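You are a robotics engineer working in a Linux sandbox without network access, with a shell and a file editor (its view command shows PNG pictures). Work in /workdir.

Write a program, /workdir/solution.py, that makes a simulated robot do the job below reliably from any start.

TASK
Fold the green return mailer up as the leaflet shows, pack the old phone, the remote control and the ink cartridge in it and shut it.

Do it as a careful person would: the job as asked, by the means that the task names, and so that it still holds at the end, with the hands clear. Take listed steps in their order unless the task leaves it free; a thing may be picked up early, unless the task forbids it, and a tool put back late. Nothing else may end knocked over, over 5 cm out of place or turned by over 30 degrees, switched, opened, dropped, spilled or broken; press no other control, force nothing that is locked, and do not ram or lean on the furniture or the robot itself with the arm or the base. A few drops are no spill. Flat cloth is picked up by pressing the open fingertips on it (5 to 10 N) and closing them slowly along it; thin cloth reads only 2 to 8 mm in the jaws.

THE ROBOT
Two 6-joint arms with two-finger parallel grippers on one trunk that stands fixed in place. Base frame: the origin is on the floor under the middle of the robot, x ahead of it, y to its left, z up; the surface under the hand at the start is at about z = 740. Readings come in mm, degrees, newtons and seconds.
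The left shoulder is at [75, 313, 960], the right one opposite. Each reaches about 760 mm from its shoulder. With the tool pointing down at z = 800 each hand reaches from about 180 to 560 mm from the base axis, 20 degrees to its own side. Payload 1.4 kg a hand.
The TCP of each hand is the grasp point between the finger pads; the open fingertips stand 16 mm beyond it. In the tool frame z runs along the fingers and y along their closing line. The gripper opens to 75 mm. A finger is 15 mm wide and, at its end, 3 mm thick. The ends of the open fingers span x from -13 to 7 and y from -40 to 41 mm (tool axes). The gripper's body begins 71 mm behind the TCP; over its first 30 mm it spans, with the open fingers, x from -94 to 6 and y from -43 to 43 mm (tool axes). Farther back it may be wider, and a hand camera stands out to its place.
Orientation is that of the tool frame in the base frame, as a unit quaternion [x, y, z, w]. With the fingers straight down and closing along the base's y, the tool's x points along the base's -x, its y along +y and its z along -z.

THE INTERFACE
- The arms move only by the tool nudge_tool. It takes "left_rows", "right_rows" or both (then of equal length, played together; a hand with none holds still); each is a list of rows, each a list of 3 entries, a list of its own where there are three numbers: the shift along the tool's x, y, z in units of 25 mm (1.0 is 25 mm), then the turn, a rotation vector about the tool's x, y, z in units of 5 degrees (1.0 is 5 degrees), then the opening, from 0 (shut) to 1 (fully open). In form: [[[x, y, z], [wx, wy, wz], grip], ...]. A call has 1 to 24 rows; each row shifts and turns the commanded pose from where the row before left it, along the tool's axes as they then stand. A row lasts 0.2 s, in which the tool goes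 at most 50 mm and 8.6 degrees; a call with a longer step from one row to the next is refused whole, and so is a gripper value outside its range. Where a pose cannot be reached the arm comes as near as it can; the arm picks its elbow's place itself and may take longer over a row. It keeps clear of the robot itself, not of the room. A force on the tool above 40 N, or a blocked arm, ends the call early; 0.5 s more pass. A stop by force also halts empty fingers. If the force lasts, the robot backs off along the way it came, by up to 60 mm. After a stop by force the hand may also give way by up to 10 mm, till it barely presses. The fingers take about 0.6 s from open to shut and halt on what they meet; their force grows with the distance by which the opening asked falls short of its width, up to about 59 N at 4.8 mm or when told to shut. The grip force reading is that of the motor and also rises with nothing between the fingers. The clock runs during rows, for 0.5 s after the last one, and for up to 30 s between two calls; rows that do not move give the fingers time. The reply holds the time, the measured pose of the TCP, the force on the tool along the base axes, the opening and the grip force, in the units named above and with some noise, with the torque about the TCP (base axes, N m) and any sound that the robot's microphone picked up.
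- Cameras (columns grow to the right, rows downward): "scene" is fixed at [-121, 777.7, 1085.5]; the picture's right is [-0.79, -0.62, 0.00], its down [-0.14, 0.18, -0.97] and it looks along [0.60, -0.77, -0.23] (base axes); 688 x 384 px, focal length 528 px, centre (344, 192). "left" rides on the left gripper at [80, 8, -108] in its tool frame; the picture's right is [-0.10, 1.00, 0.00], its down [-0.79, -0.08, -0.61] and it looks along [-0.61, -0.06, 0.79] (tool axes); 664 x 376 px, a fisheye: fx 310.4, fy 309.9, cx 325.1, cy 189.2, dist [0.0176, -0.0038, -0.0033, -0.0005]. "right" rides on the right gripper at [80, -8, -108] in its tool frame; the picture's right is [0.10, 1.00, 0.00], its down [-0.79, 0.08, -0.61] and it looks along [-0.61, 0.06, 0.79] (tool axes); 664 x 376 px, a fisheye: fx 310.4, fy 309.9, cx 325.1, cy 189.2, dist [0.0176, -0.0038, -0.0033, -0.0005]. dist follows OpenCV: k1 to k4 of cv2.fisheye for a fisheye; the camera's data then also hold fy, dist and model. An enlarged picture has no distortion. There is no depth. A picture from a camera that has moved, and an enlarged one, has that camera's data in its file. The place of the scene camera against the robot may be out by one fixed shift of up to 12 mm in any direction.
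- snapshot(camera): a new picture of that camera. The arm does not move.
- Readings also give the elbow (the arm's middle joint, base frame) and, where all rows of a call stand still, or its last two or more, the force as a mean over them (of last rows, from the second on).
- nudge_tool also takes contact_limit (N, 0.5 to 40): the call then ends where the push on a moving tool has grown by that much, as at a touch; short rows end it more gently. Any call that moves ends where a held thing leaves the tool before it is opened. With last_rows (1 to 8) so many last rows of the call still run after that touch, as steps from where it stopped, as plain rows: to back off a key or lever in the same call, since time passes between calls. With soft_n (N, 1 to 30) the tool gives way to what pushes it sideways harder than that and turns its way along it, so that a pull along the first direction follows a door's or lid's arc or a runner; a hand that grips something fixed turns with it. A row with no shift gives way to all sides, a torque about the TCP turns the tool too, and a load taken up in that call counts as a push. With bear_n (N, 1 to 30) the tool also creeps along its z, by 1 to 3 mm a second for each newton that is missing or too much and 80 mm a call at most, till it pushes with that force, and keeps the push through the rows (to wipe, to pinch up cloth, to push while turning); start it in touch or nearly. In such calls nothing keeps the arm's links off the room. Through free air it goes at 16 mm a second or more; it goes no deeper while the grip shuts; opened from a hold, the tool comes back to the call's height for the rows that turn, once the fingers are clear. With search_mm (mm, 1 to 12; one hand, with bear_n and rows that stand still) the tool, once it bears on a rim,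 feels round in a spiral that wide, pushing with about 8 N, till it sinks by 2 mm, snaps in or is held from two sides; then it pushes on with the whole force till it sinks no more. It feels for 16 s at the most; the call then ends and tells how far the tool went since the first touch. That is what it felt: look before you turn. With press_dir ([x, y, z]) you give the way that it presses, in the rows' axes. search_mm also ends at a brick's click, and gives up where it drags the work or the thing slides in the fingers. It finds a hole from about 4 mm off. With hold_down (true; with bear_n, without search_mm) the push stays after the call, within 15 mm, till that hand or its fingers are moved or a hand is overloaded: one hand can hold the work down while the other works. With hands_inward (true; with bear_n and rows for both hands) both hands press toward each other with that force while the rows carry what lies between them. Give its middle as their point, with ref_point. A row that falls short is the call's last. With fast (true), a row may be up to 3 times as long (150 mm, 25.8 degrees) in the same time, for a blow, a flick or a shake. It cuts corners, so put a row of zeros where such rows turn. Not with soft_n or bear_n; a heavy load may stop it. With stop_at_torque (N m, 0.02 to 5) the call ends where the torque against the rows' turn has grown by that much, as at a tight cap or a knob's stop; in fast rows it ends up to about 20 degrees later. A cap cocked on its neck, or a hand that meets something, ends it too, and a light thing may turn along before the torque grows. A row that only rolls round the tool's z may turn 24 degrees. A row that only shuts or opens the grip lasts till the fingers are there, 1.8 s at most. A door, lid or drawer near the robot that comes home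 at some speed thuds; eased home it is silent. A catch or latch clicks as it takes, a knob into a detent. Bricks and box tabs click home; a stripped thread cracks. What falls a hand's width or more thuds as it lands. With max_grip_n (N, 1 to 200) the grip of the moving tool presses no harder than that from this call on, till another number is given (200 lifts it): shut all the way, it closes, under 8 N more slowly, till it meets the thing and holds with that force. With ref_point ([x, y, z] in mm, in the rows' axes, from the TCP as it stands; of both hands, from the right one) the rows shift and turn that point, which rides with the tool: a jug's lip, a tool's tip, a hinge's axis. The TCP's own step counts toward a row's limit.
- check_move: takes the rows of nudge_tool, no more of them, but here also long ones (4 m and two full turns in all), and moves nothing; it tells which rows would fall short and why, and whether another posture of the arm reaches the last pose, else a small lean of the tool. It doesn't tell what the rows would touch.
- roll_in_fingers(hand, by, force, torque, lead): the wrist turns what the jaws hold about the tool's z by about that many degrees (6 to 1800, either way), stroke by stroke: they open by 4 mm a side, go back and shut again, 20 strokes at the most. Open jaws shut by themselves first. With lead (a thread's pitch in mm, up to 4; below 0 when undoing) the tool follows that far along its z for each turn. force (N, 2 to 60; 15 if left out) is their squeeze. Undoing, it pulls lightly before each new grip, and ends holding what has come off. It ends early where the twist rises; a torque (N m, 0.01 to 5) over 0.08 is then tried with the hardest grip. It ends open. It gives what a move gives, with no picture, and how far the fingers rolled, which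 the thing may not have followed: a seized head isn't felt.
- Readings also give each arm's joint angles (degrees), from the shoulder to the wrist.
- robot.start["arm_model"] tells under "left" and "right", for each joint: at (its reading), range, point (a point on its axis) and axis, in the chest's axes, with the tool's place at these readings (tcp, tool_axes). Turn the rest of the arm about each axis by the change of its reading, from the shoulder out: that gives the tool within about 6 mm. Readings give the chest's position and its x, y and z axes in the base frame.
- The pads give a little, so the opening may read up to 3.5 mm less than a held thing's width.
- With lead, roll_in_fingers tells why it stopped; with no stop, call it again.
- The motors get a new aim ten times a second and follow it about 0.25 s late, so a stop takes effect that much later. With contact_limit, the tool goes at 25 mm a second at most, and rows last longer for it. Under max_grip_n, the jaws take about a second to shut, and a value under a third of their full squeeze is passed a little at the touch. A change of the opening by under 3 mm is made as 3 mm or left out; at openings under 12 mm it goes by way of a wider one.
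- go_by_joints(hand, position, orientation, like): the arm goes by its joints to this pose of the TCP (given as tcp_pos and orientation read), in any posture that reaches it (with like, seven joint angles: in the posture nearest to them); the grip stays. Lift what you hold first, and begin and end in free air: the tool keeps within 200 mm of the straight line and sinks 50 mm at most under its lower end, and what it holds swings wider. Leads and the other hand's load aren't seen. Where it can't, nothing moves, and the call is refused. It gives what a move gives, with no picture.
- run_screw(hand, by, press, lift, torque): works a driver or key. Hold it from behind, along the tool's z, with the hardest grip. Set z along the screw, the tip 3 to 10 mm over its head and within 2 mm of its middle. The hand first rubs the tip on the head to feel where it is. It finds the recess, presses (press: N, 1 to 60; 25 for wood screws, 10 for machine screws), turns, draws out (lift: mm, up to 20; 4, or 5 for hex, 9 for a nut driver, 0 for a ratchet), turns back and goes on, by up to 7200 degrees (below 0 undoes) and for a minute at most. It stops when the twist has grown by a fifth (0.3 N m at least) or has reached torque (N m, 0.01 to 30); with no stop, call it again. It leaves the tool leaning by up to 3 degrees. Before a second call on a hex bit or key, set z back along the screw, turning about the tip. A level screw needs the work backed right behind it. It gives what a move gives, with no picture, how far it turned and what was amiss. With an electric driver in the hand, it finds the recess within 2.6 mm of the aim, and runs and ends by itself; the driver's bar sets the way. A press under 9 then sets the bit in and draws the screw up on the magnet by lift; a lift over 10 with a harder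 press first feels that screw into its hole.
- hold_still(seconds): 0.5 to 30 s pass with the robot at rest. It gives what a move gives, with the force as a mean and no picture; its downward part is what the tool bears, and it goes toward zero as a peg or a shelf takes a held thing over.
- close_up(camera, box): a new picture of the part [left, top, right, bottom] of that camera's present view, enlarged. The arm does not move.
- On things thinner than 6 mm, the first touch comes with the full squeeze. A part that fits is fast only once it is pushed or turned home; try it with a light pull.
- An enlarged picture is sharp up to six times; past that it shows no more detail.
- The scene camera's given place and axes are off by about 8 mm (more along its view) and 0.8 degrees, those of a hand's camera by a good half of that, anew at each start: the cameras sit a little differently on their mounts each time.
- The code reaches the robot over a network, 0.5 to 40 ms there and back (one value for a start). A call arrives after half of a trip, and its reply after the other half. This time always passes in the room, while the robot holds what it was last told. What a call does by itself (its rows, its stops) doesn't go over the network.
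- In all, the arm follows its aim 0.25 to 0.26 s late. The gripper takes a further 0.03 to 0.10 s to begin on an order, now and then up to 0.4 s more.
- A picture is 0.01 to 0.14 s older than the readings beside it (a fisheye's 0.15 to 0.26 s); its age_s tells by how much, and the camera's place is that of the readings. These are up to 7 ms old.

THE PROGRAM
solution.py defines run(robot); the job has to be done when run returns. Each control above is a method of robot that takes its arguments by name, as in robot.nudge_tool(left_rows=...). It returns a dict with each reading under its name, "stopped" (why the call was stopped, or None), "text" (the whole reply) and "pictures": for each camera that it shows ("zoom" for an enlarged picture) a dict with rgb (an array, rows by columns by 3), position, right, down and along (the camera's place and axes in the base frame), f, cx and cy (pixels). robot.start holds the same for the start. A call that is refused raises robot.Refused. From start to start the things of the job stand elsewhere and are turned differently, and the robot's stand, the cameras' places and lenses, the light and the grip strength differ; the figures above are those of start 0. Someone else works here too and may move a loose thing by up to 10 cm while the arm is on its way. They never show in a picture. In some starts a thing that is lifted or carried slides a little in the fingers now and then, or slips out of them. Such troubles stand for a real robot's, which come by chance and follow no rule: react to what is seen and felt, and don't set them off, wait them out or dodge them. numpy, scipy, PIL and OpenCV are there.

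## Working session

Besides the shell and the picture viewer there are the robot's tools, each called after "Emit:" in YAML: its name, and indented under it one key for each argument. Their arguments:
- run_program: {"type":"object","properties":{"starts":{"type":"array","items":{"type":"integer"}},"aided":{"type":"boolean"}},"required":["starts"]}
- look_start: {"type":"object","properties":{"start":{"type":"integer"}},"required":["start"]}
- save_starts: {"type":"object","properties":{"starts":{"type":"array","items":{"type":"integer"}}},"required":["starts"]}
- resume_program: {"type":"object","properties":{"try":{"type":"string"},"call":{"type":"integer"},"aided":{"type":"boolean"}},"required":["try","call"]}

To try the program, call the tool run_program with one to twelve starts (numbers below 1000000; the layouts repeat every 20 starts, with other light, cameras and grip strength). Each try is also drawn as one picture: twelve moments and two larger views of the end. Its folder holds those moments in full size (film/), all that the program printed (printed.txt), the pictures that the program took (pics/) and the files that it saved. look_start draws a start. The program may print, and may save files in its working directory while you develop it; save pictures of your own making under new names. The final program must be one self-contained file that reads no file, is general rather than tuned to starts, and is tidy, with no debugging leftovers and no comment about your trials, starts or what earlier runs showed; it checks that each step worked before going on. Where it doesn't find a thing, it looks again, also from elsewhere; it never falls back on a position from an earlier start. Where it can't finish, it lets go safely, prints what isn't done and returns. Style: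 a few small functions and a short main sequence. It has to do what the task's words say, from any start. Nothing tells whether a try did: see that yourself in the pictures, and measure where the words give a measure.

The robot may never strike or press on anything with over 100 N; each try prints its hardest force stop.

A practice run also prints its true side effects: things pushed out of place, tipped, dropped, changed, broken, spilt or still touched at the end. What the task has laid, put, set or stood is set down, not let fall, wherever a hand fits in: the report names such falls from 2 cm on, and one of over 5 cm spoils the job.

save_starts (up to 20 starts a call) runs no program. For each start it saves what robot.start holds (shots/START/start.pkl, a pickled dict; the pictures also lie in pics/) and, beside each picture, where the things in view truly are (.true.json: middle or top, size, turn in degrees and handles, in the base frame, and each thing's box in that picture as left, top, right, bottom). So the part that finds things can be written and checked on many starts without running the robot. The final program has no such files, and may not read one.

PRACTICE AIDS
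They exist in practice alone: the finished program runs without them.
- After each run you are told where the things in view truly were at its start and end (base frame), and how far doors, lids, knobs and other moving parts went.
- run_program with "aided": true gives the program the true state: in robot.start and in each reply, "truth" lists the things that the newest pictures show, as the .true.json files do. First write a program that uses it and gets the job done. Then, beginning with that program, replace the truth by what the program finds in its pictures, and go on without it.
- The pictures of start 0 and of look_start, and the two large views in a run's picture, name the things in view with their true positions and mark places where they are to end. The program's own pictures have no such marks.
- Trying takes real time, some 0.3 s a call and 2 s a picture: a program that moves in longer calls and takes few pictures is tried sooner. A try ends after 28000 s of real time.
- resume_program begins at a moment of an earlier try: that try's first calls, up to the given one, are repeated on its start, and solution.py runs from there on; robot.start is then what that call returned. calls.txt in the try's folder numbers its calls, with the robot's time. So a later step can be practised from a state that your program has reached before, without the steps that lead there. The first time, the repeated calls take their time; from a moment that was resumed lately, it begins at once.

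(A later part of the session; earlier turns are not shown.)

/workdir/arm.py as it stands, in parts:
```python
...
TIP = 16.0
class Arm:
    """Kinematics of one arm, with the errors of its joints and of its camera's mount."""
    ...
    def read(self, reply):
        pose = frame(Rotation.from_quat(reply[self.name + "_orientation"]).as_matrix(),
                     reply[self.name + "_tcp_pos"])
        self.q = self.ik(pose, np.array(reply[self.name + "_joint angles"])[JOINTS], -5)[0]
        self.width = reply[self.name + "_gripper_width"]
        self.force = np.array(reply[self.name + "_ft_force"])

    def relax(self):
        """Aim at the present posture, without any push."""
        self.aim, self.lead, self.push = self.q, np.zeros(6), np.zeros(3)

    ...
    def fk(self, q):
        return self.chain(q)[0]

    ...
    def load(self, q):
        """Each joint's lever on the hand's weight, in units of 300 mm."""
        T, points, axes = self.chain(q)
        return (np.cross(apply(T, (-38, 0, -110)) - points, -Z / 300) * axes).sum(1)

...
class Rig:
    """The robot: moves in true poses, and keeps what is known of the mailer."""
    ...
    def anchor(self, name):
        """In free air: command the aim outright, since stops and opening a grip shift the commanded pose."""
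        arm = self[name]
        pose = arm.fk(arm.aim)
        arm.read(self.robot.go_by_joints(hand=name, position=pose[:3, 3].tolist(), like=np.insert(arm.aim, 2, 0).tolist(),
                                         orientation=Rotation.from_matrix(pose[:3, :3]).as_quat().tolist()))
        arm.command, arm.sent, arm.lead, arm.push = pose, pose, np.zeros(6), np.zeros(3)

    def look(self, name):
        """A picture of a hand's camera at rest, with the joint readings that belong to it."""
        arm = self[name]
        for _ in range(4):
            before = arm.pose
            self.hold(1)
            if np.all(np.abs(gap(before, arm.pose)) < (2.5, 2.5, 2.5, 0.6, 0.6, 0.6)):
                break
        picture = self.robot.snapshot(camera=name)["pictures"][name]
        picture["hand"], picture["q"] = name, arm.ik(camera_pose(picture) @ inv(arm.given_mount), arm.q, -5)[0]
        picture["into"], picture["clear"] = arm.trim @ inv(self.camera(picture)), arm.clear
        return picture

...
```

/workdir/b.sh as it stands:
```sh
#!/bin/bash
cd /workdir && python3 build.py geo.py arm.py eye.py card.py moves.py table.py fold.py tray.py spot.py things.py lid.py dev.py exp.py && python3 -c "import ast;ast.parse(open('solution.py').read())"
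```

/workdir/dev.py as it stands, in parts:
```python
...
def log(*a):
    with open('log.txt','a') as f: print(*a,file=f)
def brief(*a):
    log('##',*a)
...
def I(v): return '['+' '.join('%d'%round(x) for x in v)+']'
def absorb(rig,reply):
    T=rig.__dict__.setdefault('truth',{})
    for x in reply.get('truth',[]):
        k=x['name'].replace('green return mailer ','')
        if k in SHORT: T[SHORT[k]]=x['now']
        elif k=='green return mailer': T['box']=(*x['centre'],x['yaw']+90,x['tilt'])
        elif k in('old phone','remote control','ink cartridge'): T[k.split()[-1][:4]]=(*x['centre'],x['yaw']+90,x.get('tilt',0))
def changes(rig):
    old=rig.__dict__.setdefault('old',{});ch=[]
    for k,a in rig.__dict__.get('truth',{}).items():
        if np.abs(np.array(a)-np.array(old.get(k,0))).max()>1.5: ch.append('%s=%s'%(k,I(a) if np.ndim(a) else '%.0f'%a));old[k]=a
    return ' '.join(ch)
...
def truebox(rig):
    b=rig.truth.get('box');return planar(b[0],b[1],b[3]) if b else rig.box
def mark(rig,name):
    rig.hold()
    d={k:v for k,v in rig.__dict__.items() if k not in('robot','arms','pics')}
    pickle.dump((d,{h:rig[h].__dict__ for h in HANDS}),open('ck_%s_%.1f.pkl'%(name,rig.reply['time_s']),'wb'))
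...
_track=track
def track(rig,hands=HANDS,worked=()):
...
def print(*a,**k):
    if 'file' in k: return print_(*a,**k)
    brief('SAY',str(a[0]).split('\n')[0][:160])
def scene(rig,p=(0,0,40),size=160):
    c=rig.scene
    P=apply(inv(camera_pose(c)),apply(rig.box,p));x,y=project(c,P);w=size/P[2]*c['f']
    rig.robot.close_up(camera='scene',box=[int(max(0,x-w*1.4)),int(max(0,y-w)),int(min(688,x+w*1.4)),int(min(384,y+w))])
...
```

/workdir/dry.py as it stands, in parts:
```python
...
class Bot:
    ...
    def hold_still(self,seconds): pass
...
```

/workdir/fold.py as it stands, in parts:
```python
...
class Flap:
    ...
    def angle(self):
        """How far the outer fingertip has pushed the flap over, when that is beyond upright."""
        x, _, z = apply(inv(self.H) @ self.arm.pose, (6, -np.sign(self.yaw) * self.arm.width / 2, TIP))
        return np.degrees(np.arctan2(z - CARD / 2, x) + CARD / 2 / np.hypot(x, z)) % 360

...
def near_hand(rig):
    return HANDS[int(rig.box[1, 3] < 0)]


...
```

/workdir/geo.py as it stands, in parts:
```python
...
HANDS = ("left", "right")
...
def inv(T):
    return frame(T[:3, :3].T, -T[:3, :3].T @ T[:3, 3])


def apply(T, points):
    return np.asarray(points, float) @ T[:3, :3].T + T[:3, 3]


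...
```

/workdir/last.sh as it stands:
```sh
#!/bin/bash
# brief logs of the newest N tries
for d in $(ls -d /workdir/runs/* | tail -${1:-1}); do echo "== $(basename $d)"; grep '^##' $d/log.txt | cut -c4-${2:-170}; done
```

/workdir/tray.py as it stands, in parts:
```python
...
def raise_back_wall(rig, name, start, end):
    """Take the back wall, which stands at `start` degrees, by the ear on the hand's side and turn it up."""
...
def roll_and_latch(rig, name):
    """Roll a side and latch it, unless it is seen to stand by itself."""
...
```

```bash
cd /workdir && ./last.sh 3 400 | grep -a "^==\|END\|FAILED\|SAY\|Error\|^!\|lies_i\|plan" | sed "s/[':,{}]//g" | cut -c1-170; awk '$2>560 && $2<800 && $4!="check_move" && $4!="nudge_tool"' runs/109_start187/calls.txt | tr '\n' ';' | sed 's/ s / /g; s/go_by_joints/J/g; s/snapshot/S/g'; ls runs/109_start187/pics | wc -l;  ls runs/109_start187/pics | grep png | tr '\n' ' ' | cut -c1-2500
```

```text
== 110_start181
plan [348.   0.] [336. -16.] 24 edge 392
SAY folding the left back ear the flap did not come up
things lies_i 1 phon 0.84 [382 -12] e2-10
things lies_i 1 cart 0.96 [381 -10] e21-1
things lies_i 1 cont 0.79 [383 -8] e2-41
END lfe 90 rt 89 ri 91 ro 90 rfe 90 lo 90 lt 89 F 89 li 91 rbe 90 lbe 90 B 91 rw 93 lw 92 Lid 91 Tuck 88
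== 110_start186
plan [348.   0.] [336. -16.] -24 edge 372
things lies_i 1 phon 0.83 [389 -9] e-021
things lies_i 1 cart 0.95 [393 -5] e26-0
things lies_i 1 cont 0.80 [389 -7] e-04-0
END ro 90 rfe 90 rt 89 F 89 rbe 90 ri 91 lbe 90 lo 90 lt 88 B 91 li 91 lw 93 Lid 91 lfe 90 rw 92 Tuck 88
== 110_start187
plan [344.  -8.] [336. -16.] 24 edge 336
! set_down<press [stopped in row 3 (left hand) the force on the tool passed its limit at 40 N (the readings]
SAY folding the right back ear a move was cut short stopped in row 3 (left hand) the force on the tool passed its limit at 40 N (the readings are from after the 
things lies_i 1 phon 0.87 [384 -19] e-1-6-1
things lies_i 1 cont 0.85 [387 -10] e-0-31
SAY packing the ink cartridge the ink cartridge is not where it was seen
things lies_i 1 cart 0.92 [388 2] e38-1
END ro 90 rt 88 ri 92 rbe 90 rfe 90 B 91 F 89 rw 94 Lid 91 li 92 lo 90 lt 88 lbe 90 lfe 90 lw 93 Tuck 88
636 605.5 J;637 606.3 J;639 607.0 S;641 607.8 S;674 641.3 J;681 646.8 S;728 689.3 J;730 690.0 S;732 691.7 S;743 702.2 J;747 703.8 S;749 705.3 S;757 714.3 J;763 718.9 J;772 725.8 J;776 727.3 S;778 728.6 S;786 737.5 J;792 742.2 J;798 747.1 J;802 751.0 J;806 752.6 S;808 754.1 S;819 764.2 J;823 765.7 S;833 775.5 J;835 776.2 S;837 777.0 S;198
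000_left.png 000_right.png 000_scene.png 009_left.png 015_left.png 020_left.png 026_left.png 033_right.png 038_right.png 044_right.png 048_right.png 096_left.png 098_right.png 100_left.png 1024_left.png 1026_right.png 1066_left.png 106_left.png 1116_left.png 1118_left.png 111_left.png 1142_left.png 1144_left.png 1166_left.png 1168_left.png 117_left.png 1193_left.png 1195_left.png 1220_left.png 1232_left.png 1234_right.png 123_left.png 1279_left.png 128_left.png 1328_left.png 1330_left.png 134_left.png 1380_left.png 1382_left.png 1402_left.png 1404_left.png 140_left.png 1428_left.png 1430_left.png 1444_left.png 1456_left.png 1458_right.png 1463_left.png 1465_right.png 147_right.png 1504_left.png 153_right.png 1553_left.png 1556_left.png 1579_left.png 1581_left.png 158_right.png 1603_left.png 1605_left.png 1626_left.png 1628_left.png 1649_left.png 164_right.png 1662_left.png 1664_right.png 1669_left.png 1671_right.png 169_right.png 175_right.png 180_right.png 280_left.png 282_right.png 354_left.png 356_right.png 429_left.png 431_right.png 473_left.png 475_right.png 515_left.png 517_right.png 601_left.png 603_right.png 684_left.png 686_right.png 727_left.png 778_left.png 780_left.png 795_left.png 797_left.png 825_left.png 827_left.png 855_left.png 857_left.png 873_left.png 885_left.png 887_right.png 928_left.png 978_left.png 980_left.png 
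```

```bash
cd /workdir && python3 - <<'E'
import cv2,numpy as np
ims=[cv2.imread('runs/109_start187/pics/%s.png'%n) for n in ('684_left','686_right','727_left','778_left','795_left','825_left')]
ims=[cv2.convertScaleAbs(i,alpha=1.5) for i in ims]
cv2.imwrite('v/a.png',np.vstack([np.hstack(ims[i:i+2]) for i in (0,2,4)]))
E
sed -n 641,730p runs/109_start187/calls.txt | grep -v check_move | awk '{printf "%s:%s%s ",$1,$2,substr($4,1,1)}'
```

```text
641:607.8s 643:612.0n 644:612.7n 646:613.8n 648:615.0n 650:616.8n 651:618.3n 653:619.1n 655:622.0n 656:622.8n 658:626.0n 659:626.7n 661:628.4n 662:630.4n 664:632.6n 666:633.5n 667:634.9n 669:636.5n 671:637.4n 673:640.6n 674:641.3g 676:642.1n 678:645.3n 679:646.0n 680:646.8n 681:646.8s 683:651.4n 685:653.2n 687:654.5n 689:656.5n 691:657.9n 693:659.0n 695:660.4n 697:662.6n 699:664.2n 701:665.3n 703:666.5n 705:667.5n 706:669.0n 708:671.4n 709:672.3n 710:673.3n 712:674.8n 713:675.8n 715:676.9n 716:677.9n 717:679.2n 718:680.5n 720:681.5n 721:683.2n 723:684.6n 725:685.6n 727:688.5n 728:689.3g 729:690.0n 730:690.0s 
```

View /workdir/v/a.png

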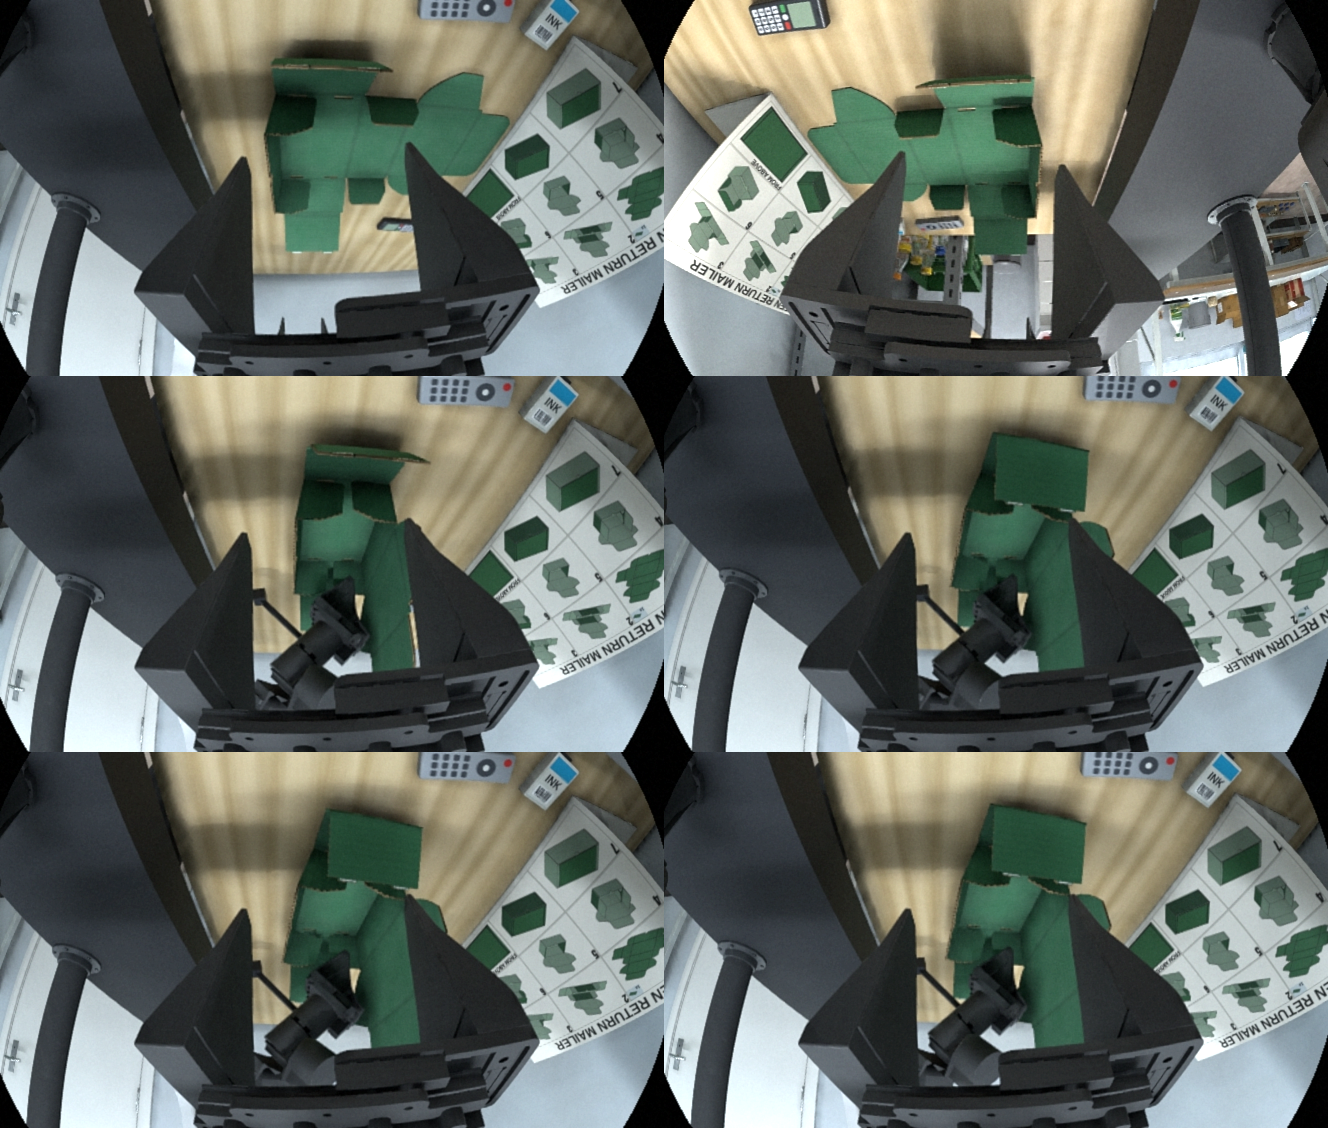

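```bash
cd /workdir && ls runs/110_start187 | grep ck_ | tr '\n' ' '; grep -a '^##' runs/110_start187/log.txt | sed -n 1,22p | cut -c1-150
cat >> dev.py <<'E'
def borrow(robot,f):
    d,arms=pickle.load(open(glob.glob('/workdir/runs/'+f)[0],'rb'))
    rig=Rig.__new__(Rig);rig.__dict__.update(d);rig.robot=robot;rig.arms={};rig.old={}
    r=robot.hold_still(seconds=0.5);rig.reply=r;absorb(rig,r)
    for h in HANDS:
        a=rig.arms[h]=Arm.__new__(Arm);a.__dict__.update(arms[h]);a.read(r);a.relax();a.command=a.sent=a.fk(a.q)
    return rig
E
```

```text
ck_s1_41.0.pkl ck_s4_161.5.pkl ck_t10_544.4.pkl ck_t11_611.4.pkl ck_t12_686.2.pkl ck_t15_804.5.pkl ck_t18_898.0.pkl ck_t19_978.8.pkl ck_t21_1065.5.pkl ck_t24_1128.1.pkl ck_t25_1204.3.pkl ck_t27_1239.2.pkl ck_t28_1300.1.pkl ck_t29_1361.7.pkl ck_t2_68.0.pkl ck_t30_1419.5.pkl ck_t31_1471.6.pkl ck_t32_1475.6.pkl ck_t3_90.3.pkl ck_t5_248.4.pkl ck_t6_308.9.pkl ck_t7_370.5.pkl ck_t8_436.2.pkl ck_t9_490.7.pkl ## survey n8 [272 60 -5] off [7.6 1.7 0.5] max 2.4 rms 0.89 tips 0.6
## plan [344.  -8.] [336. -16.] 24 edge 336
## 67 place_blank<lay_out [336 0 0] e1.4,-0.2,0.0 q0.98 
## 89 place_blank<lay_out [344 -6 0] e1.8,1.2,0.0 q0.98 
## survey n15 [341 -6 0] off [7.3 3.6 0.8] max 5.2 rms 1.49 tips 0.6
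## 247 crease_flaps [340 -6 0] e-1.5,-0.0,0.5 q0.98 F=82/82
## 308 crease_flaps [339 -7 1] e-1.0,-1.0,0.0 q0.98 lbe=89/90
## ! set_down<press ['stopped in row 3 (left hand): the force on the tool passed its limit at 40 N (the readings']
## SAY folding the right back ear: a move was cut short: stopped in row 3 (left hand): the force on the tool passed its limit at 40 N (the readings ar
## 369 crease_flaps [344 -1 -1] e-0.4,-1.5,-0.0 q0.98 rbe=12/12
## 435 crease_flaps [345 -1 -1] e-0.4,-1.6,0.0 q0.98 rbe=90/88
## 490 crease_flaps [344 1 -1] e0.6,0.5,0.0 q0.98 
## 543 crease_flaps [342 1 -2] e-0.4,-0.0,-0.5 q0.98 
## 610 crease_flaps [341 -5 -1] e0.0,0.0,0.5 q0.97 lo=26/25 li=33/33
## 684 crease_flaps [342 -2 -1] e-1.4,-4.0,0.5 q0.96 ro=36/27 ri=8/31 lo=29/24 li=27/33
## 726 roll_and_latch<build_side [364 -2 1] e-0.9,1.3,0.2 q0.93 ro=24/26 ri=32/31 lo=29/23 li=27/33
## 792 build_side<build_tray [369 1 3] e0.6,1.2,0.2 q0.93 ro=90/90 ri=93/90 lo=28/23 li=26/33
## 803 build_tray [369 1 4] e0.6,0.7,0.7 q0.96 B=90/91 ro=90/90 lo=28/23 li=26/33
## 818 roll_and_latch<build_side [368 3 4] e0.1,2.2,0.7 q0.94 lo=28/23 li=26/33
## 886 build_side<build_tray [374 -3 3] e1.1,-2.8,0.2 q0.93 lo=91/90 li=93/90
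## 896 build_tray [373 0 3] e0.1,-0.3,0.2 q0.96 B=90/90 lo=90/90
## things search 2 phon 0.84 [555 -279] e7,-4,1
```

```bash
cd /workdir && cat > exp.py <<'E'
def restore(robot):
    rig=borrow(robot,'110_start187/ck_t12_*')
    for h in HANDS: rig.anchor(h)
    rig.angle.update({'left outer':26,'left inner':32,'right outer':26,'right inner':32})
    track(rig,worked=['right outer','right inner'])
    return rig
def trial(rig):
    name=near_hand(rig);brief('near',name)
    holder='right';name='left'
    raise_back_wall(rig,name,0,47);raise_back_wall(rig,holder,rig.angle['back'],90)
    mark(rig,'held')
    roll_and_latch(rig,name)
E
./b.sh
```

```text
(no output)
```

Emit:
resume_program:
  try: "109_start187"
  call: 641
  aided: true

```text
start 187: the program ran to its end; ended at 743 s after 140 calls; force stops 0; side effects: return box right back ear is still touched; picture: runs/111_start187/film.png
truly, at the start (base frame, mm): green return mailer middle [264.0, 58.0, 741.0], turned -95.0 degrees; old phone middle [537.0, -281.0, 748.0], turned 79.0 degrees; green return mailer inside top [268.0, 57.0, 743.0], turned -95.0 degrees; remote control middle [474.0, 246.0, 748.0], turned -80.0 degrees; ink cartridge middle [591.0, 260.0, 748.0], turned -15.0 degrees; green return mailer right outer wall middle [252.0, -77.0, 741.0], turned to -0.0 degrees (shut 90.0, open 0.0); green return mailer right wall top middle [248.0, -116.0, 741.0], turned to 0.0 degrees (shut 90.0, open 0.0); green return mailer right inner wall middle [245.0, -155.0, 741.0], turned to 0.0 degrees (shut 90.0, open 0.0); green return mailer right back ear middle [345.0, -70.0, 741.0], turned to 0.0 degrees (shut 90.0, open 0.0); green return mailer right front ear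 middle [162.0, -54.0, 741.0], turned to -0.0 degrees (shut 90.0, open 0.0); green return mailer back wall middle [357.0, 49.0, 741.0], turned to -0.0 degrees (shut 90.0, open 0.0); green return mailer front wall middle [172.0, 66.0, 741.0], turned to -0.0 degrees (shut 90.0, open 0.0); green return mailer right lid wing middle [437.0, -73.0, 741.0], turned to 0.0 degrees (shut 90.0, open 0.0); green return mailer lid middle [448.0, 41.0, 741.0], turned to -0.0 degrees (shut 90.0, open 0.0); green return mailer left inner wall middle [284.0, 271.0, 741.0], turned to 0.0 degrees (shut 90.0, open 0.0); green return mailer left outer wall middle [277.0, 192.0, 741.0], turned to -0.0 degrees (shut 90.0, open 0.0)
truly, at the end (base frame, mm): green return mailer middle [363.0, -1.0, 741.0], turned -95.0 degrees; old phone middle [537.0, -281.0, 748.0], turned 79.0 degrees; green return mailer inside top [367.0, -1.0, 743.0], turned -95.0 degrees; remote control middle [474.0, 246.0, 748.0], turned -80.0 degrees; ink cartridge middle [591.0, 260.0, 748.0], turned -15.0 degrees; green return mailer right back ear middle [385.0, -100.0, 776.0], turned to 86.1 degrees (shut 90.0, open 0.0); green return mailer right outer wall middle [351.0, -132.0, 757.0], turned to 24.4 degrees (shut 90.0, open 0.0); green return mailer right front ear middle [322.0, -93.0, 777.0], turned to 88.1 degrees (shut 90.0, open 0.0); green return mailer right wall top middle [348.0, -168.0, 773.0], turned to 0.9 degrees (shut 90.0, open 0.0); green return mailer right lid wing middle [407.0, -119.0, 869.0], turned to 0.3 degrees (shut 90.0, open 0.0); green return mailer right inner wall middle [346.0, -192.0, 804.0], turned to 28.9 degrees (shut 90.0, open 0.0); green return mailer back wall middle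 [418.0, -5.0, 778.0], turned to 91.0 degrees (shut 90.0, open 0.0); green return mailer front wall middle [305.0, 4.0, 778.0], turned to 88.0 degrees (shut 90.0, open 0.0); green return mailer lid middle [417.0, -5.0, 869.0], turned to -0.2 degrees (shut 90.0, open 0.0); green return mailer left inner wall middle [371.0, 90.0, 779.0], turned to 89.1 degrees (shut 90.0, open 0.0); green return mailer left back ear middle [402.0, 91.0, 776.0], turned to 89.5 degrees (shut 90.0, open 0.0)
truly, parts that move: green return mailer right outer wall turns from 90 (shut) to 0 (open) degrees: -0 at the start, -0.1 to 63.2 on the way, 24.4 at the end; green return mailer right wall top turns from 90 (shut) to 0 (open) degrees: 0 at the start, -0.5 to 13.6 on the way, 0.9 at the end; green return mailer right inner wall turns from 90 (shut) to 0 (open) degrees: 0 at the start, -0.1 to 62.5 on the way, 28.9 at the end; green return mailer right back ear turns from 90 (shut) to 0 (open) degrees: 0 at the start, -0.1 to 152.2 on the way, 86.1 at the end; green return mailer right front ear turns from 90 (shut) to 0 (open) degrees: -0 at the start, -8.5 to 149.9 on the way, 88.1 at the end; green return mailer back wall turns from 90 (shut) to 0 (open) degrees: -0 at the start, -0.1 to 91 on the way, 91 at the end; green return mailer front wall turns from 90 (shut) to 0 (open) degrees: -0 at the start, -0 to 139.3 on the way, 88 at the end; green return mailer right lid wing turns from 90 (shut) to 0 (open) degrees: 0 at the start, 0 to 0.5 on the way, 0.3 at the end
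```

```bash
cd /workdir && cat runs/111_start187/log.txt | grep -av "hold<\|settle" | cut -c1-150 | head -70
```

```text
611 look<_looked L[-26 247 220] o[0 0 0] w75.0 R[-18 -252 218] o[0 0 0] w74.6 box=[329 0 742 0 0] phon=[537 -281 748 169 0] cont=[474 246 748 10 0] ca
612 look<_looked L[-26 247 220] o[0 0 0] w75.0 R[-18 -252 218] o[0 0 0] w74.6 
## 612 restore [335 5 0] e-0.9,1.1,-0.5 q0.96 ro=25/26 ri=30/29
613 mark<track L[-15 241 220] o[0 0 0] w75.0 R[-16 -259 218] o[0 0 0] w74.6 
## near left
617 approach<pinch L[86 94 79] o[-2 -2 -3] w29.8 
621 pinch<raise_back_wall L[85 99 21] o[-3 3 -1] w29.8 
623 squeeze<pinch L[87 98 21] o[-1 2 -1] w2.0 box=[328 3 742 -1 0] lbe=90
624 raise_back_wall L[86 96 23] o[-1 1 -1] w2.0 B=2
627 raise_back_wall L[54 98 36] o[-8 2 -2] w2.0 box=[319 5 741 -1 0] B=45
628 raise_back_wall L[54 98 37] o[-8 2 -1] w2.0 R[-16 -259 218] o[0 0 0] w74.6 
631 approach<pinch R[70 -97 100] o[0 -1 -4] w31.6 
635 pinch<raise_back_wall R[68 -98 44] o[-3 -2 -1] w31.6 
637 squeeze<pinch R[70 -95 43] o[-2 0 -2] w2.0 rbe=90
640 raise_back_wall R[111 -97 43] o[-2 0 -2] w2.0 L[107 94 35] o[-7 2 -3] w2.0 box=[362 3 742 -2 0]
640 let_go<raise_back_wall L[65 95 37] o[1 0 2] w2.0 R[69 -96 43] o[-2 -1 -2] w2.0 
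642 let_go<raise_back_wall L[65 94 37] o[1 0 2] w20.0 R[69 -96 44] o[-2 -1 0] w2.0 
643 let_go<raise_back_wall L[11 91 104] o[2 -3 3] w20.0 
644 park<let_go L[10 89 143] o[1 -5 4] w20.0 
648 park<let_go L[-45 251 220] o[5 1 0] w74.4 
649 raise_back_wall R[64 -96 43] o[-4 -1 -2] w2.0 box=[360 3 741 -2 0] B=47
652 raise_back_wall R[31 -96 40] o[-5 0 -1] w2.0 rbe=88 B=90
653 raise_back_wall L[-52 251 219] o[-2 1 -1] w74.4 R[31 -96 40] o[-5 0 -1] w2.0 
654 mark L[-47 251 219] o[-2 1 -1] w74.4 R[36 -95 40] o[-5 0 -1] w2.0 
654 look<_looked L[-47 251 219] o[-2 1 -1] w74.4 R[36 -95 40] o[-5 0 -1] w2.0 
## 654 roll_and_latch [365 5 -1] e-2.0,-2.1,0.2 q0.94 lo=24/24 li=35/35
659 roll<roll_and_latch L[-16 251 44] o[-8 -2 -2] w62.4 
661 roll<roll_and_latch L[-14 208 47] o[-6 -4 1] w62.4 li=40 lo=30 lt=2
662 roll<roll_and_latch L[-13 181 62] o[-5 -4 1] w62.4 li=42 lo=46
664 roll<roll_and_latch L[-12 136 79] o[-4 -2 0] w62.4 li=46 lo=72 lt=4
666 roll<roll_and_latch L[-11 109 81] o[-3 -4 1] w62.4 lo=88
667 roll<roll_and_latch L[-9 86 80] o[-1 -5 5] w62.4 li=62 lo=90 lt=9
668 roll<roll_and_latch L[-6 74 73] o[2 -2 6] w62.6 li=75 lt=12
670 roll<roll_and_latch L[-6 72 56] o[1 -2 -1] w54.8 box=[360 1 741 -2 0] li=106
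672 roll<roll_and_latch L[-8 73 43] o[0 -2 -2] w46.8 li=126 lt=9
673 roll<roll_and_latch L[-8 78 34] o[0 -2 1] w38.0 box=[359 -1 741 -2 0] li=136 lt=11
674 roll<roll_and_latch L[-7 83 25] o[1 -3 4] w28.4 li=130 lt=29
675 roll<roll_and_latch L[-5 83 23] o[2 -9 0] w28.4 lt=32
677 roll<roll_and_latch L[-6 90 22] o[2 -3 -1] w12.2 R[37 -96 40] o[-5 -3 -2] w2.0 li=122 lt=54
678 latch<roll_and_latch L[-5 90 21] o[-18 -4 2] w12.0 
679 latch<roll_and_latch L[-5 91 21] o[-7 -3 0] w12.0 R[37 -96 40] o[-5 -3 -2] w2.0 lt=56
681 latch<roll_and_latch L[5 93 18] o[-10 -1 -1] w11.8 box=[362 0 741 -3 0] li=120 lt=58
682 latch<roll_and_latch L[5 93 18] o[-10 -1 -1] w11.8 R[37 -96 40] o[-5 -3 -2] w2.0 
684 latch<roll_and_latch L[8 94 19] o[-7 -1 -1] w12.4 R[37 -96 40] o[-5 -3 -2] w2.0 
685 latch<roll_and_latch L[8 94 17] o[-6 -1 6] w12.4 li=108 lt=69
686 latch<roll_and_latch L[8 94 17] o[-6 -1 6] w12.4 R[37 -96 40] o[-5 -3 -2] w2.0 
688 latch<roll_and_latch L[8 94 16] o[-7 -1 5] w12.4 f[-3 1 25] 
688 latch<roll_and_latch L[8 94 16] o[-7 -1 5] w12.4 f[-4 1 24] R[37 -96 40] o[-5 -4 -2] w2.0 
690 squeeze<latch L[8 95 16] o[-7 0 5] w8.6 f[-5 3 24] li=111
691 squeeze<latch L[8 95 16] o[-6 0 5] w8.6 f[-6 3 25] 
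692 latch<roll_and_latch L[8 94 16] o[-7 0 5] w8.6 f[-4 4 26] 
694 latch<roll_and_latch L[8 94 16] o[-7 0 5] w8.6 f[-5 3 26] R[37 -97 40] o[-5 -4 -2] w2.0 
695 latch<roll_and_latch L[7 95 14] o[-7 0 3] w8.6 f[-6 3 29] 
696 latch<roll_and_latch L[7 95 14] o[-7 0 3] w8.6 f[-6 3 27] R[37 -97 40] o[-5 -4 -2] w2.0 
697 latch<roll_and_latch L[6 95 12] o[-9 1 1] w8.6 f[-3 3 32] 
698 latch<roll_and_latch L[6 95 12] o[-9 1 1] w8.6 f[-3 2 31] R[37 -97 40] o[-5 -4 -2] w2.0 
702 latch<roll_and_latch L[7 93 12] o[-8 -1 1] w13.8 f[-5 2 31] R[37 -97 40] o[-6 -4 -2] w2.0 li=109
704 latch<roll_and_latch L[10 92 20] o[-4 -2 0] w13.6 
705 latch<roll_and_latch L[11 92 20] o[-4 -2 0] w13.6 R[36 -97 40] o[-6 -4 -2] w2.0 lt=66
706 latch<roll_and_latch L[11 92 20] o[-4 -3 1] w13.6 R[36 -97 40] o[-6 -4 -2] w2.0 
707 latch<roll_and_latch L[10 92 17] o[-5 -2 6] w13.8 box=[363 0 741 -5 0] rbe=86 li=107 lt=70
708 latch<roll_and_latch L[10 92 17] o[-4 -2 6] w13.8 R[36 -97 40] o[-6 -4 -2] w2.0 
710 latch<roll_and_latch L[10 92 17] o[-5 -2 5] w13.8 f[-4 0 22] 
710 latch<roll_and_latch L[10 92 17] o[-5 -2 5] w13.8 f[-3 0 23] R[36 -97 40] o[-6 -4 -2] w2.0 
712 squeeze<latch L[10 93 17] o[-5 -1 5] w8.4 f[-4 2 23] li=111
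713 squeeze<latch L[10 93 17] o[-5 -1 5] w9.2 f[-4 1 22] 
715 latch<roll_and_latch L[10 93 16] o[-4 -1 4] w9.4 f[-6 2 26] li=104 lt=76
716 latch<roll_and_latch L[10 93 16] o[-4 -1 4] w9.4 f[-5 2 26] R[36 -98 40] o[-6 -5 -2] w2.0 li=102 lt=78
717 latch<roll_and_latch L[10 94 15] o[-5 -1 4] w9.4 f[-6 3 27] li=100 lt=80 click, click
718 latch<roll_and_latch L[10 94 15] o[-5 -1 4] w9.4 f[-7 3 27] R[36 -98 40] o[-6 -5 -2] w2.0 
```

```bash
cd /workdir && cat > exp.py <<'E'
def restore(robot):
    rig=borrow(robot,'110_start187/ck_t12_*');rig.box=rig.off@truebox(rig)
    brief(*[h+str(I(apply(inv(rig.box)@rig[h].pose,TIP*Z)))+' w%.0f'%rig[h].width for h in HANDS],changes(rig))
    return rig
def trial(rig):
    scene(rig)
E
./b.sh
```

```text
(no output)
```

Emit:
resume_program:
  try: "109_start187"
  call: 685
  aided: true

```text
start 187: the program ran to its end; ended at 654 s after 2 calls; force stops 0; side effects: return box right back ear is still touched; return box left inner is still touched; picture: runs/112_start187/film.png
truly, at the start (base frame, mm): green return mailer middle [264.0, 58.0, 741.0], turned -95.0 degrees; old phone middle [537.0, -281.0, 748.0], turned 79.0 degrees; green return mailer inside top [268.0, 57.0, 743.0], turned -95.0 degrees; remote control middle [474.0, 246.0, 748.0], turned -80.0 degrees; ink cartridge middle [591.0, 260.0, 748.0], turned -15.0 degrees; green return mailer right outer wall middle [252.0, -77.0, 741.0], turned to -0.0 degrees (shut 90.0, open 0.0); green return mailer right wall top middle [248.0, -116.0, 741.0], turned to 0.0 degrees (shut 90.0, open 0.0); green return mailer right inner wall middle [245.0, -155.0, 741.0], turned to 0.0 degrees (shut 90.0, open 0.0); green return mailer right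 back ear middle [345.0, -70.0, 741.0], turned to 0.0 degrees (shut 90.0, open 0.0); green return mailer right front ear middle [162.0, -54.0, 741.0], turned to -0.0 degrees (shut 90.0, open 0.0); green return mailer back wall middle [357.0, 49.0, 741.0], turned to -0.0 degrees (shut 90.0, open 0.0); green return mailer front wall middle [172.0, 66.0, 741.0], turned to -0.0 degrees (shut 90.0, open 0.0); green return mailer right lid wing middle [437.0, -73.0, 741.0], turned to 0.0 degrees (shut 90.0, open 0.0); green return mailer lid middle [448.0, 41.0, 741.0], turned to -0.0 degrees (shut 90.0, open 0.0); green return mailer left inner wall middle [284.0, 271.0, 741.0], turned to 0.0 degrees (shut 90.0, open 0.0); green return mailer left outer wall middle [277.0, 192.0, 741.0], turned to -0.0 degrees (shut 90.0, open 0.0)
truly, at the end (base frame, mm): green return mailer middle [361.0, -3.0, 741.0], turned -92.0 degrees; old phone middle [537.0, -281.0, 748.0], turned 79.0 degrees; green return mailer inside top [365.0, -3.0, 743.0], turned -92.0 degrees; remote control middle [474.0, 246.0, 748.0], turned -80.0 degrees; ink cartridge middle [591.0, 260.0, 748.0], turned -15.0 degrees; green return mailer right back ear middle [387.0, -100.0, 776.0], turned to 88.6 degrees (shut 90.0, open 0.0); green return mailer left inner wall middle [367.0, 179.0, 813.0], turned to 37.7 degrees (shut 90.0, open 0.0); green return mailer right outer wall middle [356.0, -135.0, 757.0], turned to 24.7 degrees (shut 90.0, open 0.0); green return mailer left wall top middle [366.0, 162.0, 778.0], turned to 1.8 degrees (shut 90.0, open 0.0); green return mailer right front ear middle [321.0, -98.0, 780.0], turned to 88.2 degrees (shut 90.0, open 0.0); green return mailer right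 wall top middle [355.0, -171.0, 774.0], turned to 1.0 degrees (shut 90.0, open 0.0); green return mailer right lid wing middle [409.0, -119.0, 869.0], turned to 0.5 degrees (shut 90.0, open 0.0); green return mailer left outer wall middle [365.0, 127.0, 759.0], turned to 28.2 degrees (shut 90.0, open 0.0); green return mailer right inner wall middle [354.0, -195.0, 804.0], turned to 29.1 degrees (shut 90.0, open 0.0); green return mailer back wall middle [416.0, -5.0, 778.0], turned to 92.0 degrees (shut 90.0, open 0.0); green return mailer left front ear middle [328.0, 93.0, 780.0], turned to 88.6 degrees (shut 90.0, open 0.0)
truly, parts that move: green return mailer right outer wall turns from 90 (shut) to 0 (open) degrees: -0 at the start, -0 to 25.8 on the way, 24.7 at the end; green return mailer right wall top turns from 90 (shut) to 0 (open) degrees: 0 at the start, 0 to 1.1 on the way, 1 at the end; green return mailer right inner wall turns from 90 (shut) to 0 (open) degrees: 0 at the start, 0 to 29.2 on the way, 29.1 at the end; green return mailer right back ear turns from 90 (shut) to 0 (open) degrees: 0 at the start, 0 to 90.4 on the way, 88.6 at the end; green return mailer right front ear turns from 90 (shut) to 0 (open) degrees: -0 at the start, -0 to 88.2 on the way, 88.2 at the end; green return mailer back wall turns from 90 (shut) to 0 (open) degrees: -0 at the start, -0.1 to 92 on the way, 92 at the end; green return mailer front wall turns from 90 (shut) to 0 (open) degrees: -0 at the start, -0 to 82.9 on the way, 82.3 at the end; green return mailer right lid wing turns from 90 (shut) to 0 (open) degrees: 0 at the start, 0 to 0.5 on the way, 0.5 at the end
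```

Emit:
resume_program:
  try: "109_start187"
  call: 695
  aided: true

```text
start 187: the program ran to its end; ended at 661 s after 2 calls; force stops 0; side effects: return box right back ear is still touched; return box left inner is still touched; return box lid is still touched; picture: runs/113_start187/film.png
truly, at the start (base frame, mm): green return mailer middle [264.0, 58.0, 741.0], turned -95.0 degrees; old phone middle [537.0, -281.0, 748.0], turned 79.0 degrees; green return mailer inside top [268.0, 57.0, 743.0], turned -95.0 degrees; remote control middle [474.0, 246.0, 748.0], turned -80.0 degrees; ink cartridge middle [591.0, 260.0, 748.0], turned -15.0 degrees; green return mailer right outer wall middle [252.0, -77.0, 741.0], turned to -0.0 degrees (shut 90.0, open 0.0); green return mailer right wall top middle [248.0, -116.0, 741.0], turned to 0.0 degrees (shut 90.0, open 0.0); green return mailer right inner wall middle [245.0, -155.0, 741.0], turned to 0.0 degrees (shut 90.0, open 0.0); green return mailer right back ear middle [345.0, -70.0, 741.0], turned to 0.0 degrees (shut 90.0, open 0.0); green return mailer right front ear middle [162.0, -54.0, 741.0], turned to -0.0 degrees (shut 90.0, open 0.0); green return mailer back wall middle [357.0, 49.0, 741.0], turned to -0.0 degrees (shut 90.0, open 0.0); green return mailer front wall middle [172.0, 66.0, 741.0], turned to -0.0 degrees (shut 90.0, open 0.0); green return mailer right lid wing middle [437.0, -73.0, 741.0], turned to 0.0 degrees (shut 90.0, open 0.0); green return mailer lid middle [448.0, 41.0, 741.0], turned to -0.0 degrees (shut 90.0, open 0.0); green return mailer left inner wall middle [284.0, 271.0, 741.0], turned to 0.0 degrees (shut 90.0, open 0.0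); green return mailer left outer wall middle [277.0, 192.0, 741.0], turned to -0.0 degrees (shut 90.0, open 0.0)
truly, at the end (base frame, mm): green return mailer middle [375.0, -61.0, 741.0], turned -96.0 degrees; old phone middle [537.0, -281.0, 748.0], turned 79.0 degrees; green return mailer inside top [379.0, -61.0, 743.0], turned -96.0 degrees; remote control middle [474.0, 246.0, 748.0], turned -80.0 degrees; ink cartridge middle [591.0, 260.0, 748.0], turned -15.0 degrees; green return mailer right back ear middle [395.0, -156.0, 776.0], turned to 94.9 degrees (shut 90.0, open 0.0); green return mailer left inner wall middle [391.0, 91.0, 836.0], turned to 38.8 degrees (shut 90.0, open 0.0); green return mailer left wall top middle [390.0, 88.0, 798.0], turned to 3.7 degrees (shut 90.0, open 0.0); green return mailer right outer wall middle [361.0, -192.0, 757.0], turned to 24.7 degrees (shut 90.0, open 0.0); green return mailer right front ear middle [329.0, -152.0, 780.0], turned to 88.2 degrees (shut 90.0, open 0.0); green return mailer right wall top middle [357.0, -228.0, 774.0], turned to 1.0 degrees (shut 90.0, open 0.0); green return mailer left outer wall middle [388.0, 62.0, 768.0], turned to 47.3 degrees (shut 90.0, open 0.0); green return mailer right lid wing middle [414.0, -180.0, 869.0], turned to 0.5 degrees (shut 90.0, open 0.0); green return mailer back wall middle [429.0, -67.0, 778.0], turned to 92.5 degrees (shut 90.0, open 0.0); green return mailer left front ear middle [349.0, 38.0, 780.0], turned to 88.6 degrees (shut 90.0, open 0.0); green return mailer right inner wall middle [354.0, -251.0, 804.0], turned to 29.1 degrees (shut 90.0, open 0.0)
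truly, parts that move: green return mailer right outer wall turns from 90 (shut) to 0 (open) degrees: -0 at the start, -0 to 24.7 on the way, 24.7 at the end; green return mailer right wall top turns from 90 (shut) to 0 (open) degrees: 0 at the start, 0 to 1 on the way, 1 at the end; green return mailer right inner wall turns from 90 (shut) to 0 (open) degrees: 0 at the start, 0 to 29.1 on the way, 29.1 at the end; green return mailer right back ear turns from 90 (shut) to 0 (open) degrees: 0 at the start, 0 to 94.9 on the way, 94.9 at the end; green return mailer right front ear turns from 90 (shut) to 0 (open) degrees: -0 at the start, -0 to 88.2 on the way, 88.2 at the end; green return mailer back wall turns from 90 (shut) to 0 (open) degrees: -0 at the start, -0 to 92.5 on the way, 92.5 at the end; green return mailer front wall turns from 90 (shut) to 0 (open) degrees: -0 at the start, -0 to -0 on the way, -0 at the end; green return mailer right lid wing turns from 90 (shut) to 0 (open) degrees: 0 at the start, 0 to 0.5 on the way, 0.5 at the end
```

```bash
cd /workdir && ./last.sh 2 400 | grep -av END
```

```text
== 112_start187
left[-15 209 47] w62 right[34 -95 39] w2 box=[361 -3 741 -2 0] phon=[537 -281 748 169 0] cont=[474 246 748 10 0] cart=[591 260 748 75 0] ro=25 ri=29 rbe=89 rfe=88 B=92 F=82 li=38 lo=28 lt=2 lbe=89 lfe=89
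== 113_start187
left[-17 180 66] w61 right[33 -90 38] w5 box=[375 -61 741 -6 0] phon=[537 -281 748 169 0] cont=[474 246 748 10 0] cart=[591 260 748 75 0] ro=25 ri=29 rbe=95 rfe=88 B=92 F=82 li=39 lo=47 lt=4 lbe=89 lfe=89
```

```bash
cd /workdir && cat > t25.py <<'E'
import pickle,glob,numpy as np,re
out=[]
for d in sorted(glob.glob('runs/09[5-9]*')+glob.glob('runs/1[01]*')):
    try: L=open(d+'/log.txt',errors='ignore').read()
    except: continue
    m=[l for l in L.split('\n') if l.startswith('## ') and 'roll_and_latch<' in l]
    if not m: continue
    t=int(m[0].split()[1])
    for f in sorted(glob.glob(d+'/d*_track.pkl')):
        try: D=pickle.load(open(f,'rb'))
        except: continue
        if len(D['worked'])==2 and len(D['pics'])==1:
            T=D['pics'][-1]['truth'];out.append('%s:%s%.0f/%.0f'%(d[-3:],D['worked'][0][0],T.get('B',0),T['box'][3]));break
    hs=[re.search(r'\[(.*?)\]',l)[1].split()[2] for l in m]
    out[-1]+='('+','.join(hs)+')'
print(' '.join(out))
E
python3 t25.py
```

```text
148:r90/1(1,2,2) 153:r91/1(1,2) 154:r89/1(1,4) 159:l91/-1(-1,-2) 164:r90/1(0,5) 152:r90/0(1,3) 160:l91/-1(0,-3) 161:l91/-2(-1,-4) 162:r90/2(3,4) 166:l91/1(-1,-4) 169:l90/-2(-1,-4) 170:r90/1(0,3) 176:r90/-1(0,2) 178:r90/1(1,3,3) 181:l91/-2(0,-3) 186:r91/3(1,4) 187:r90/0(1,4)
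```

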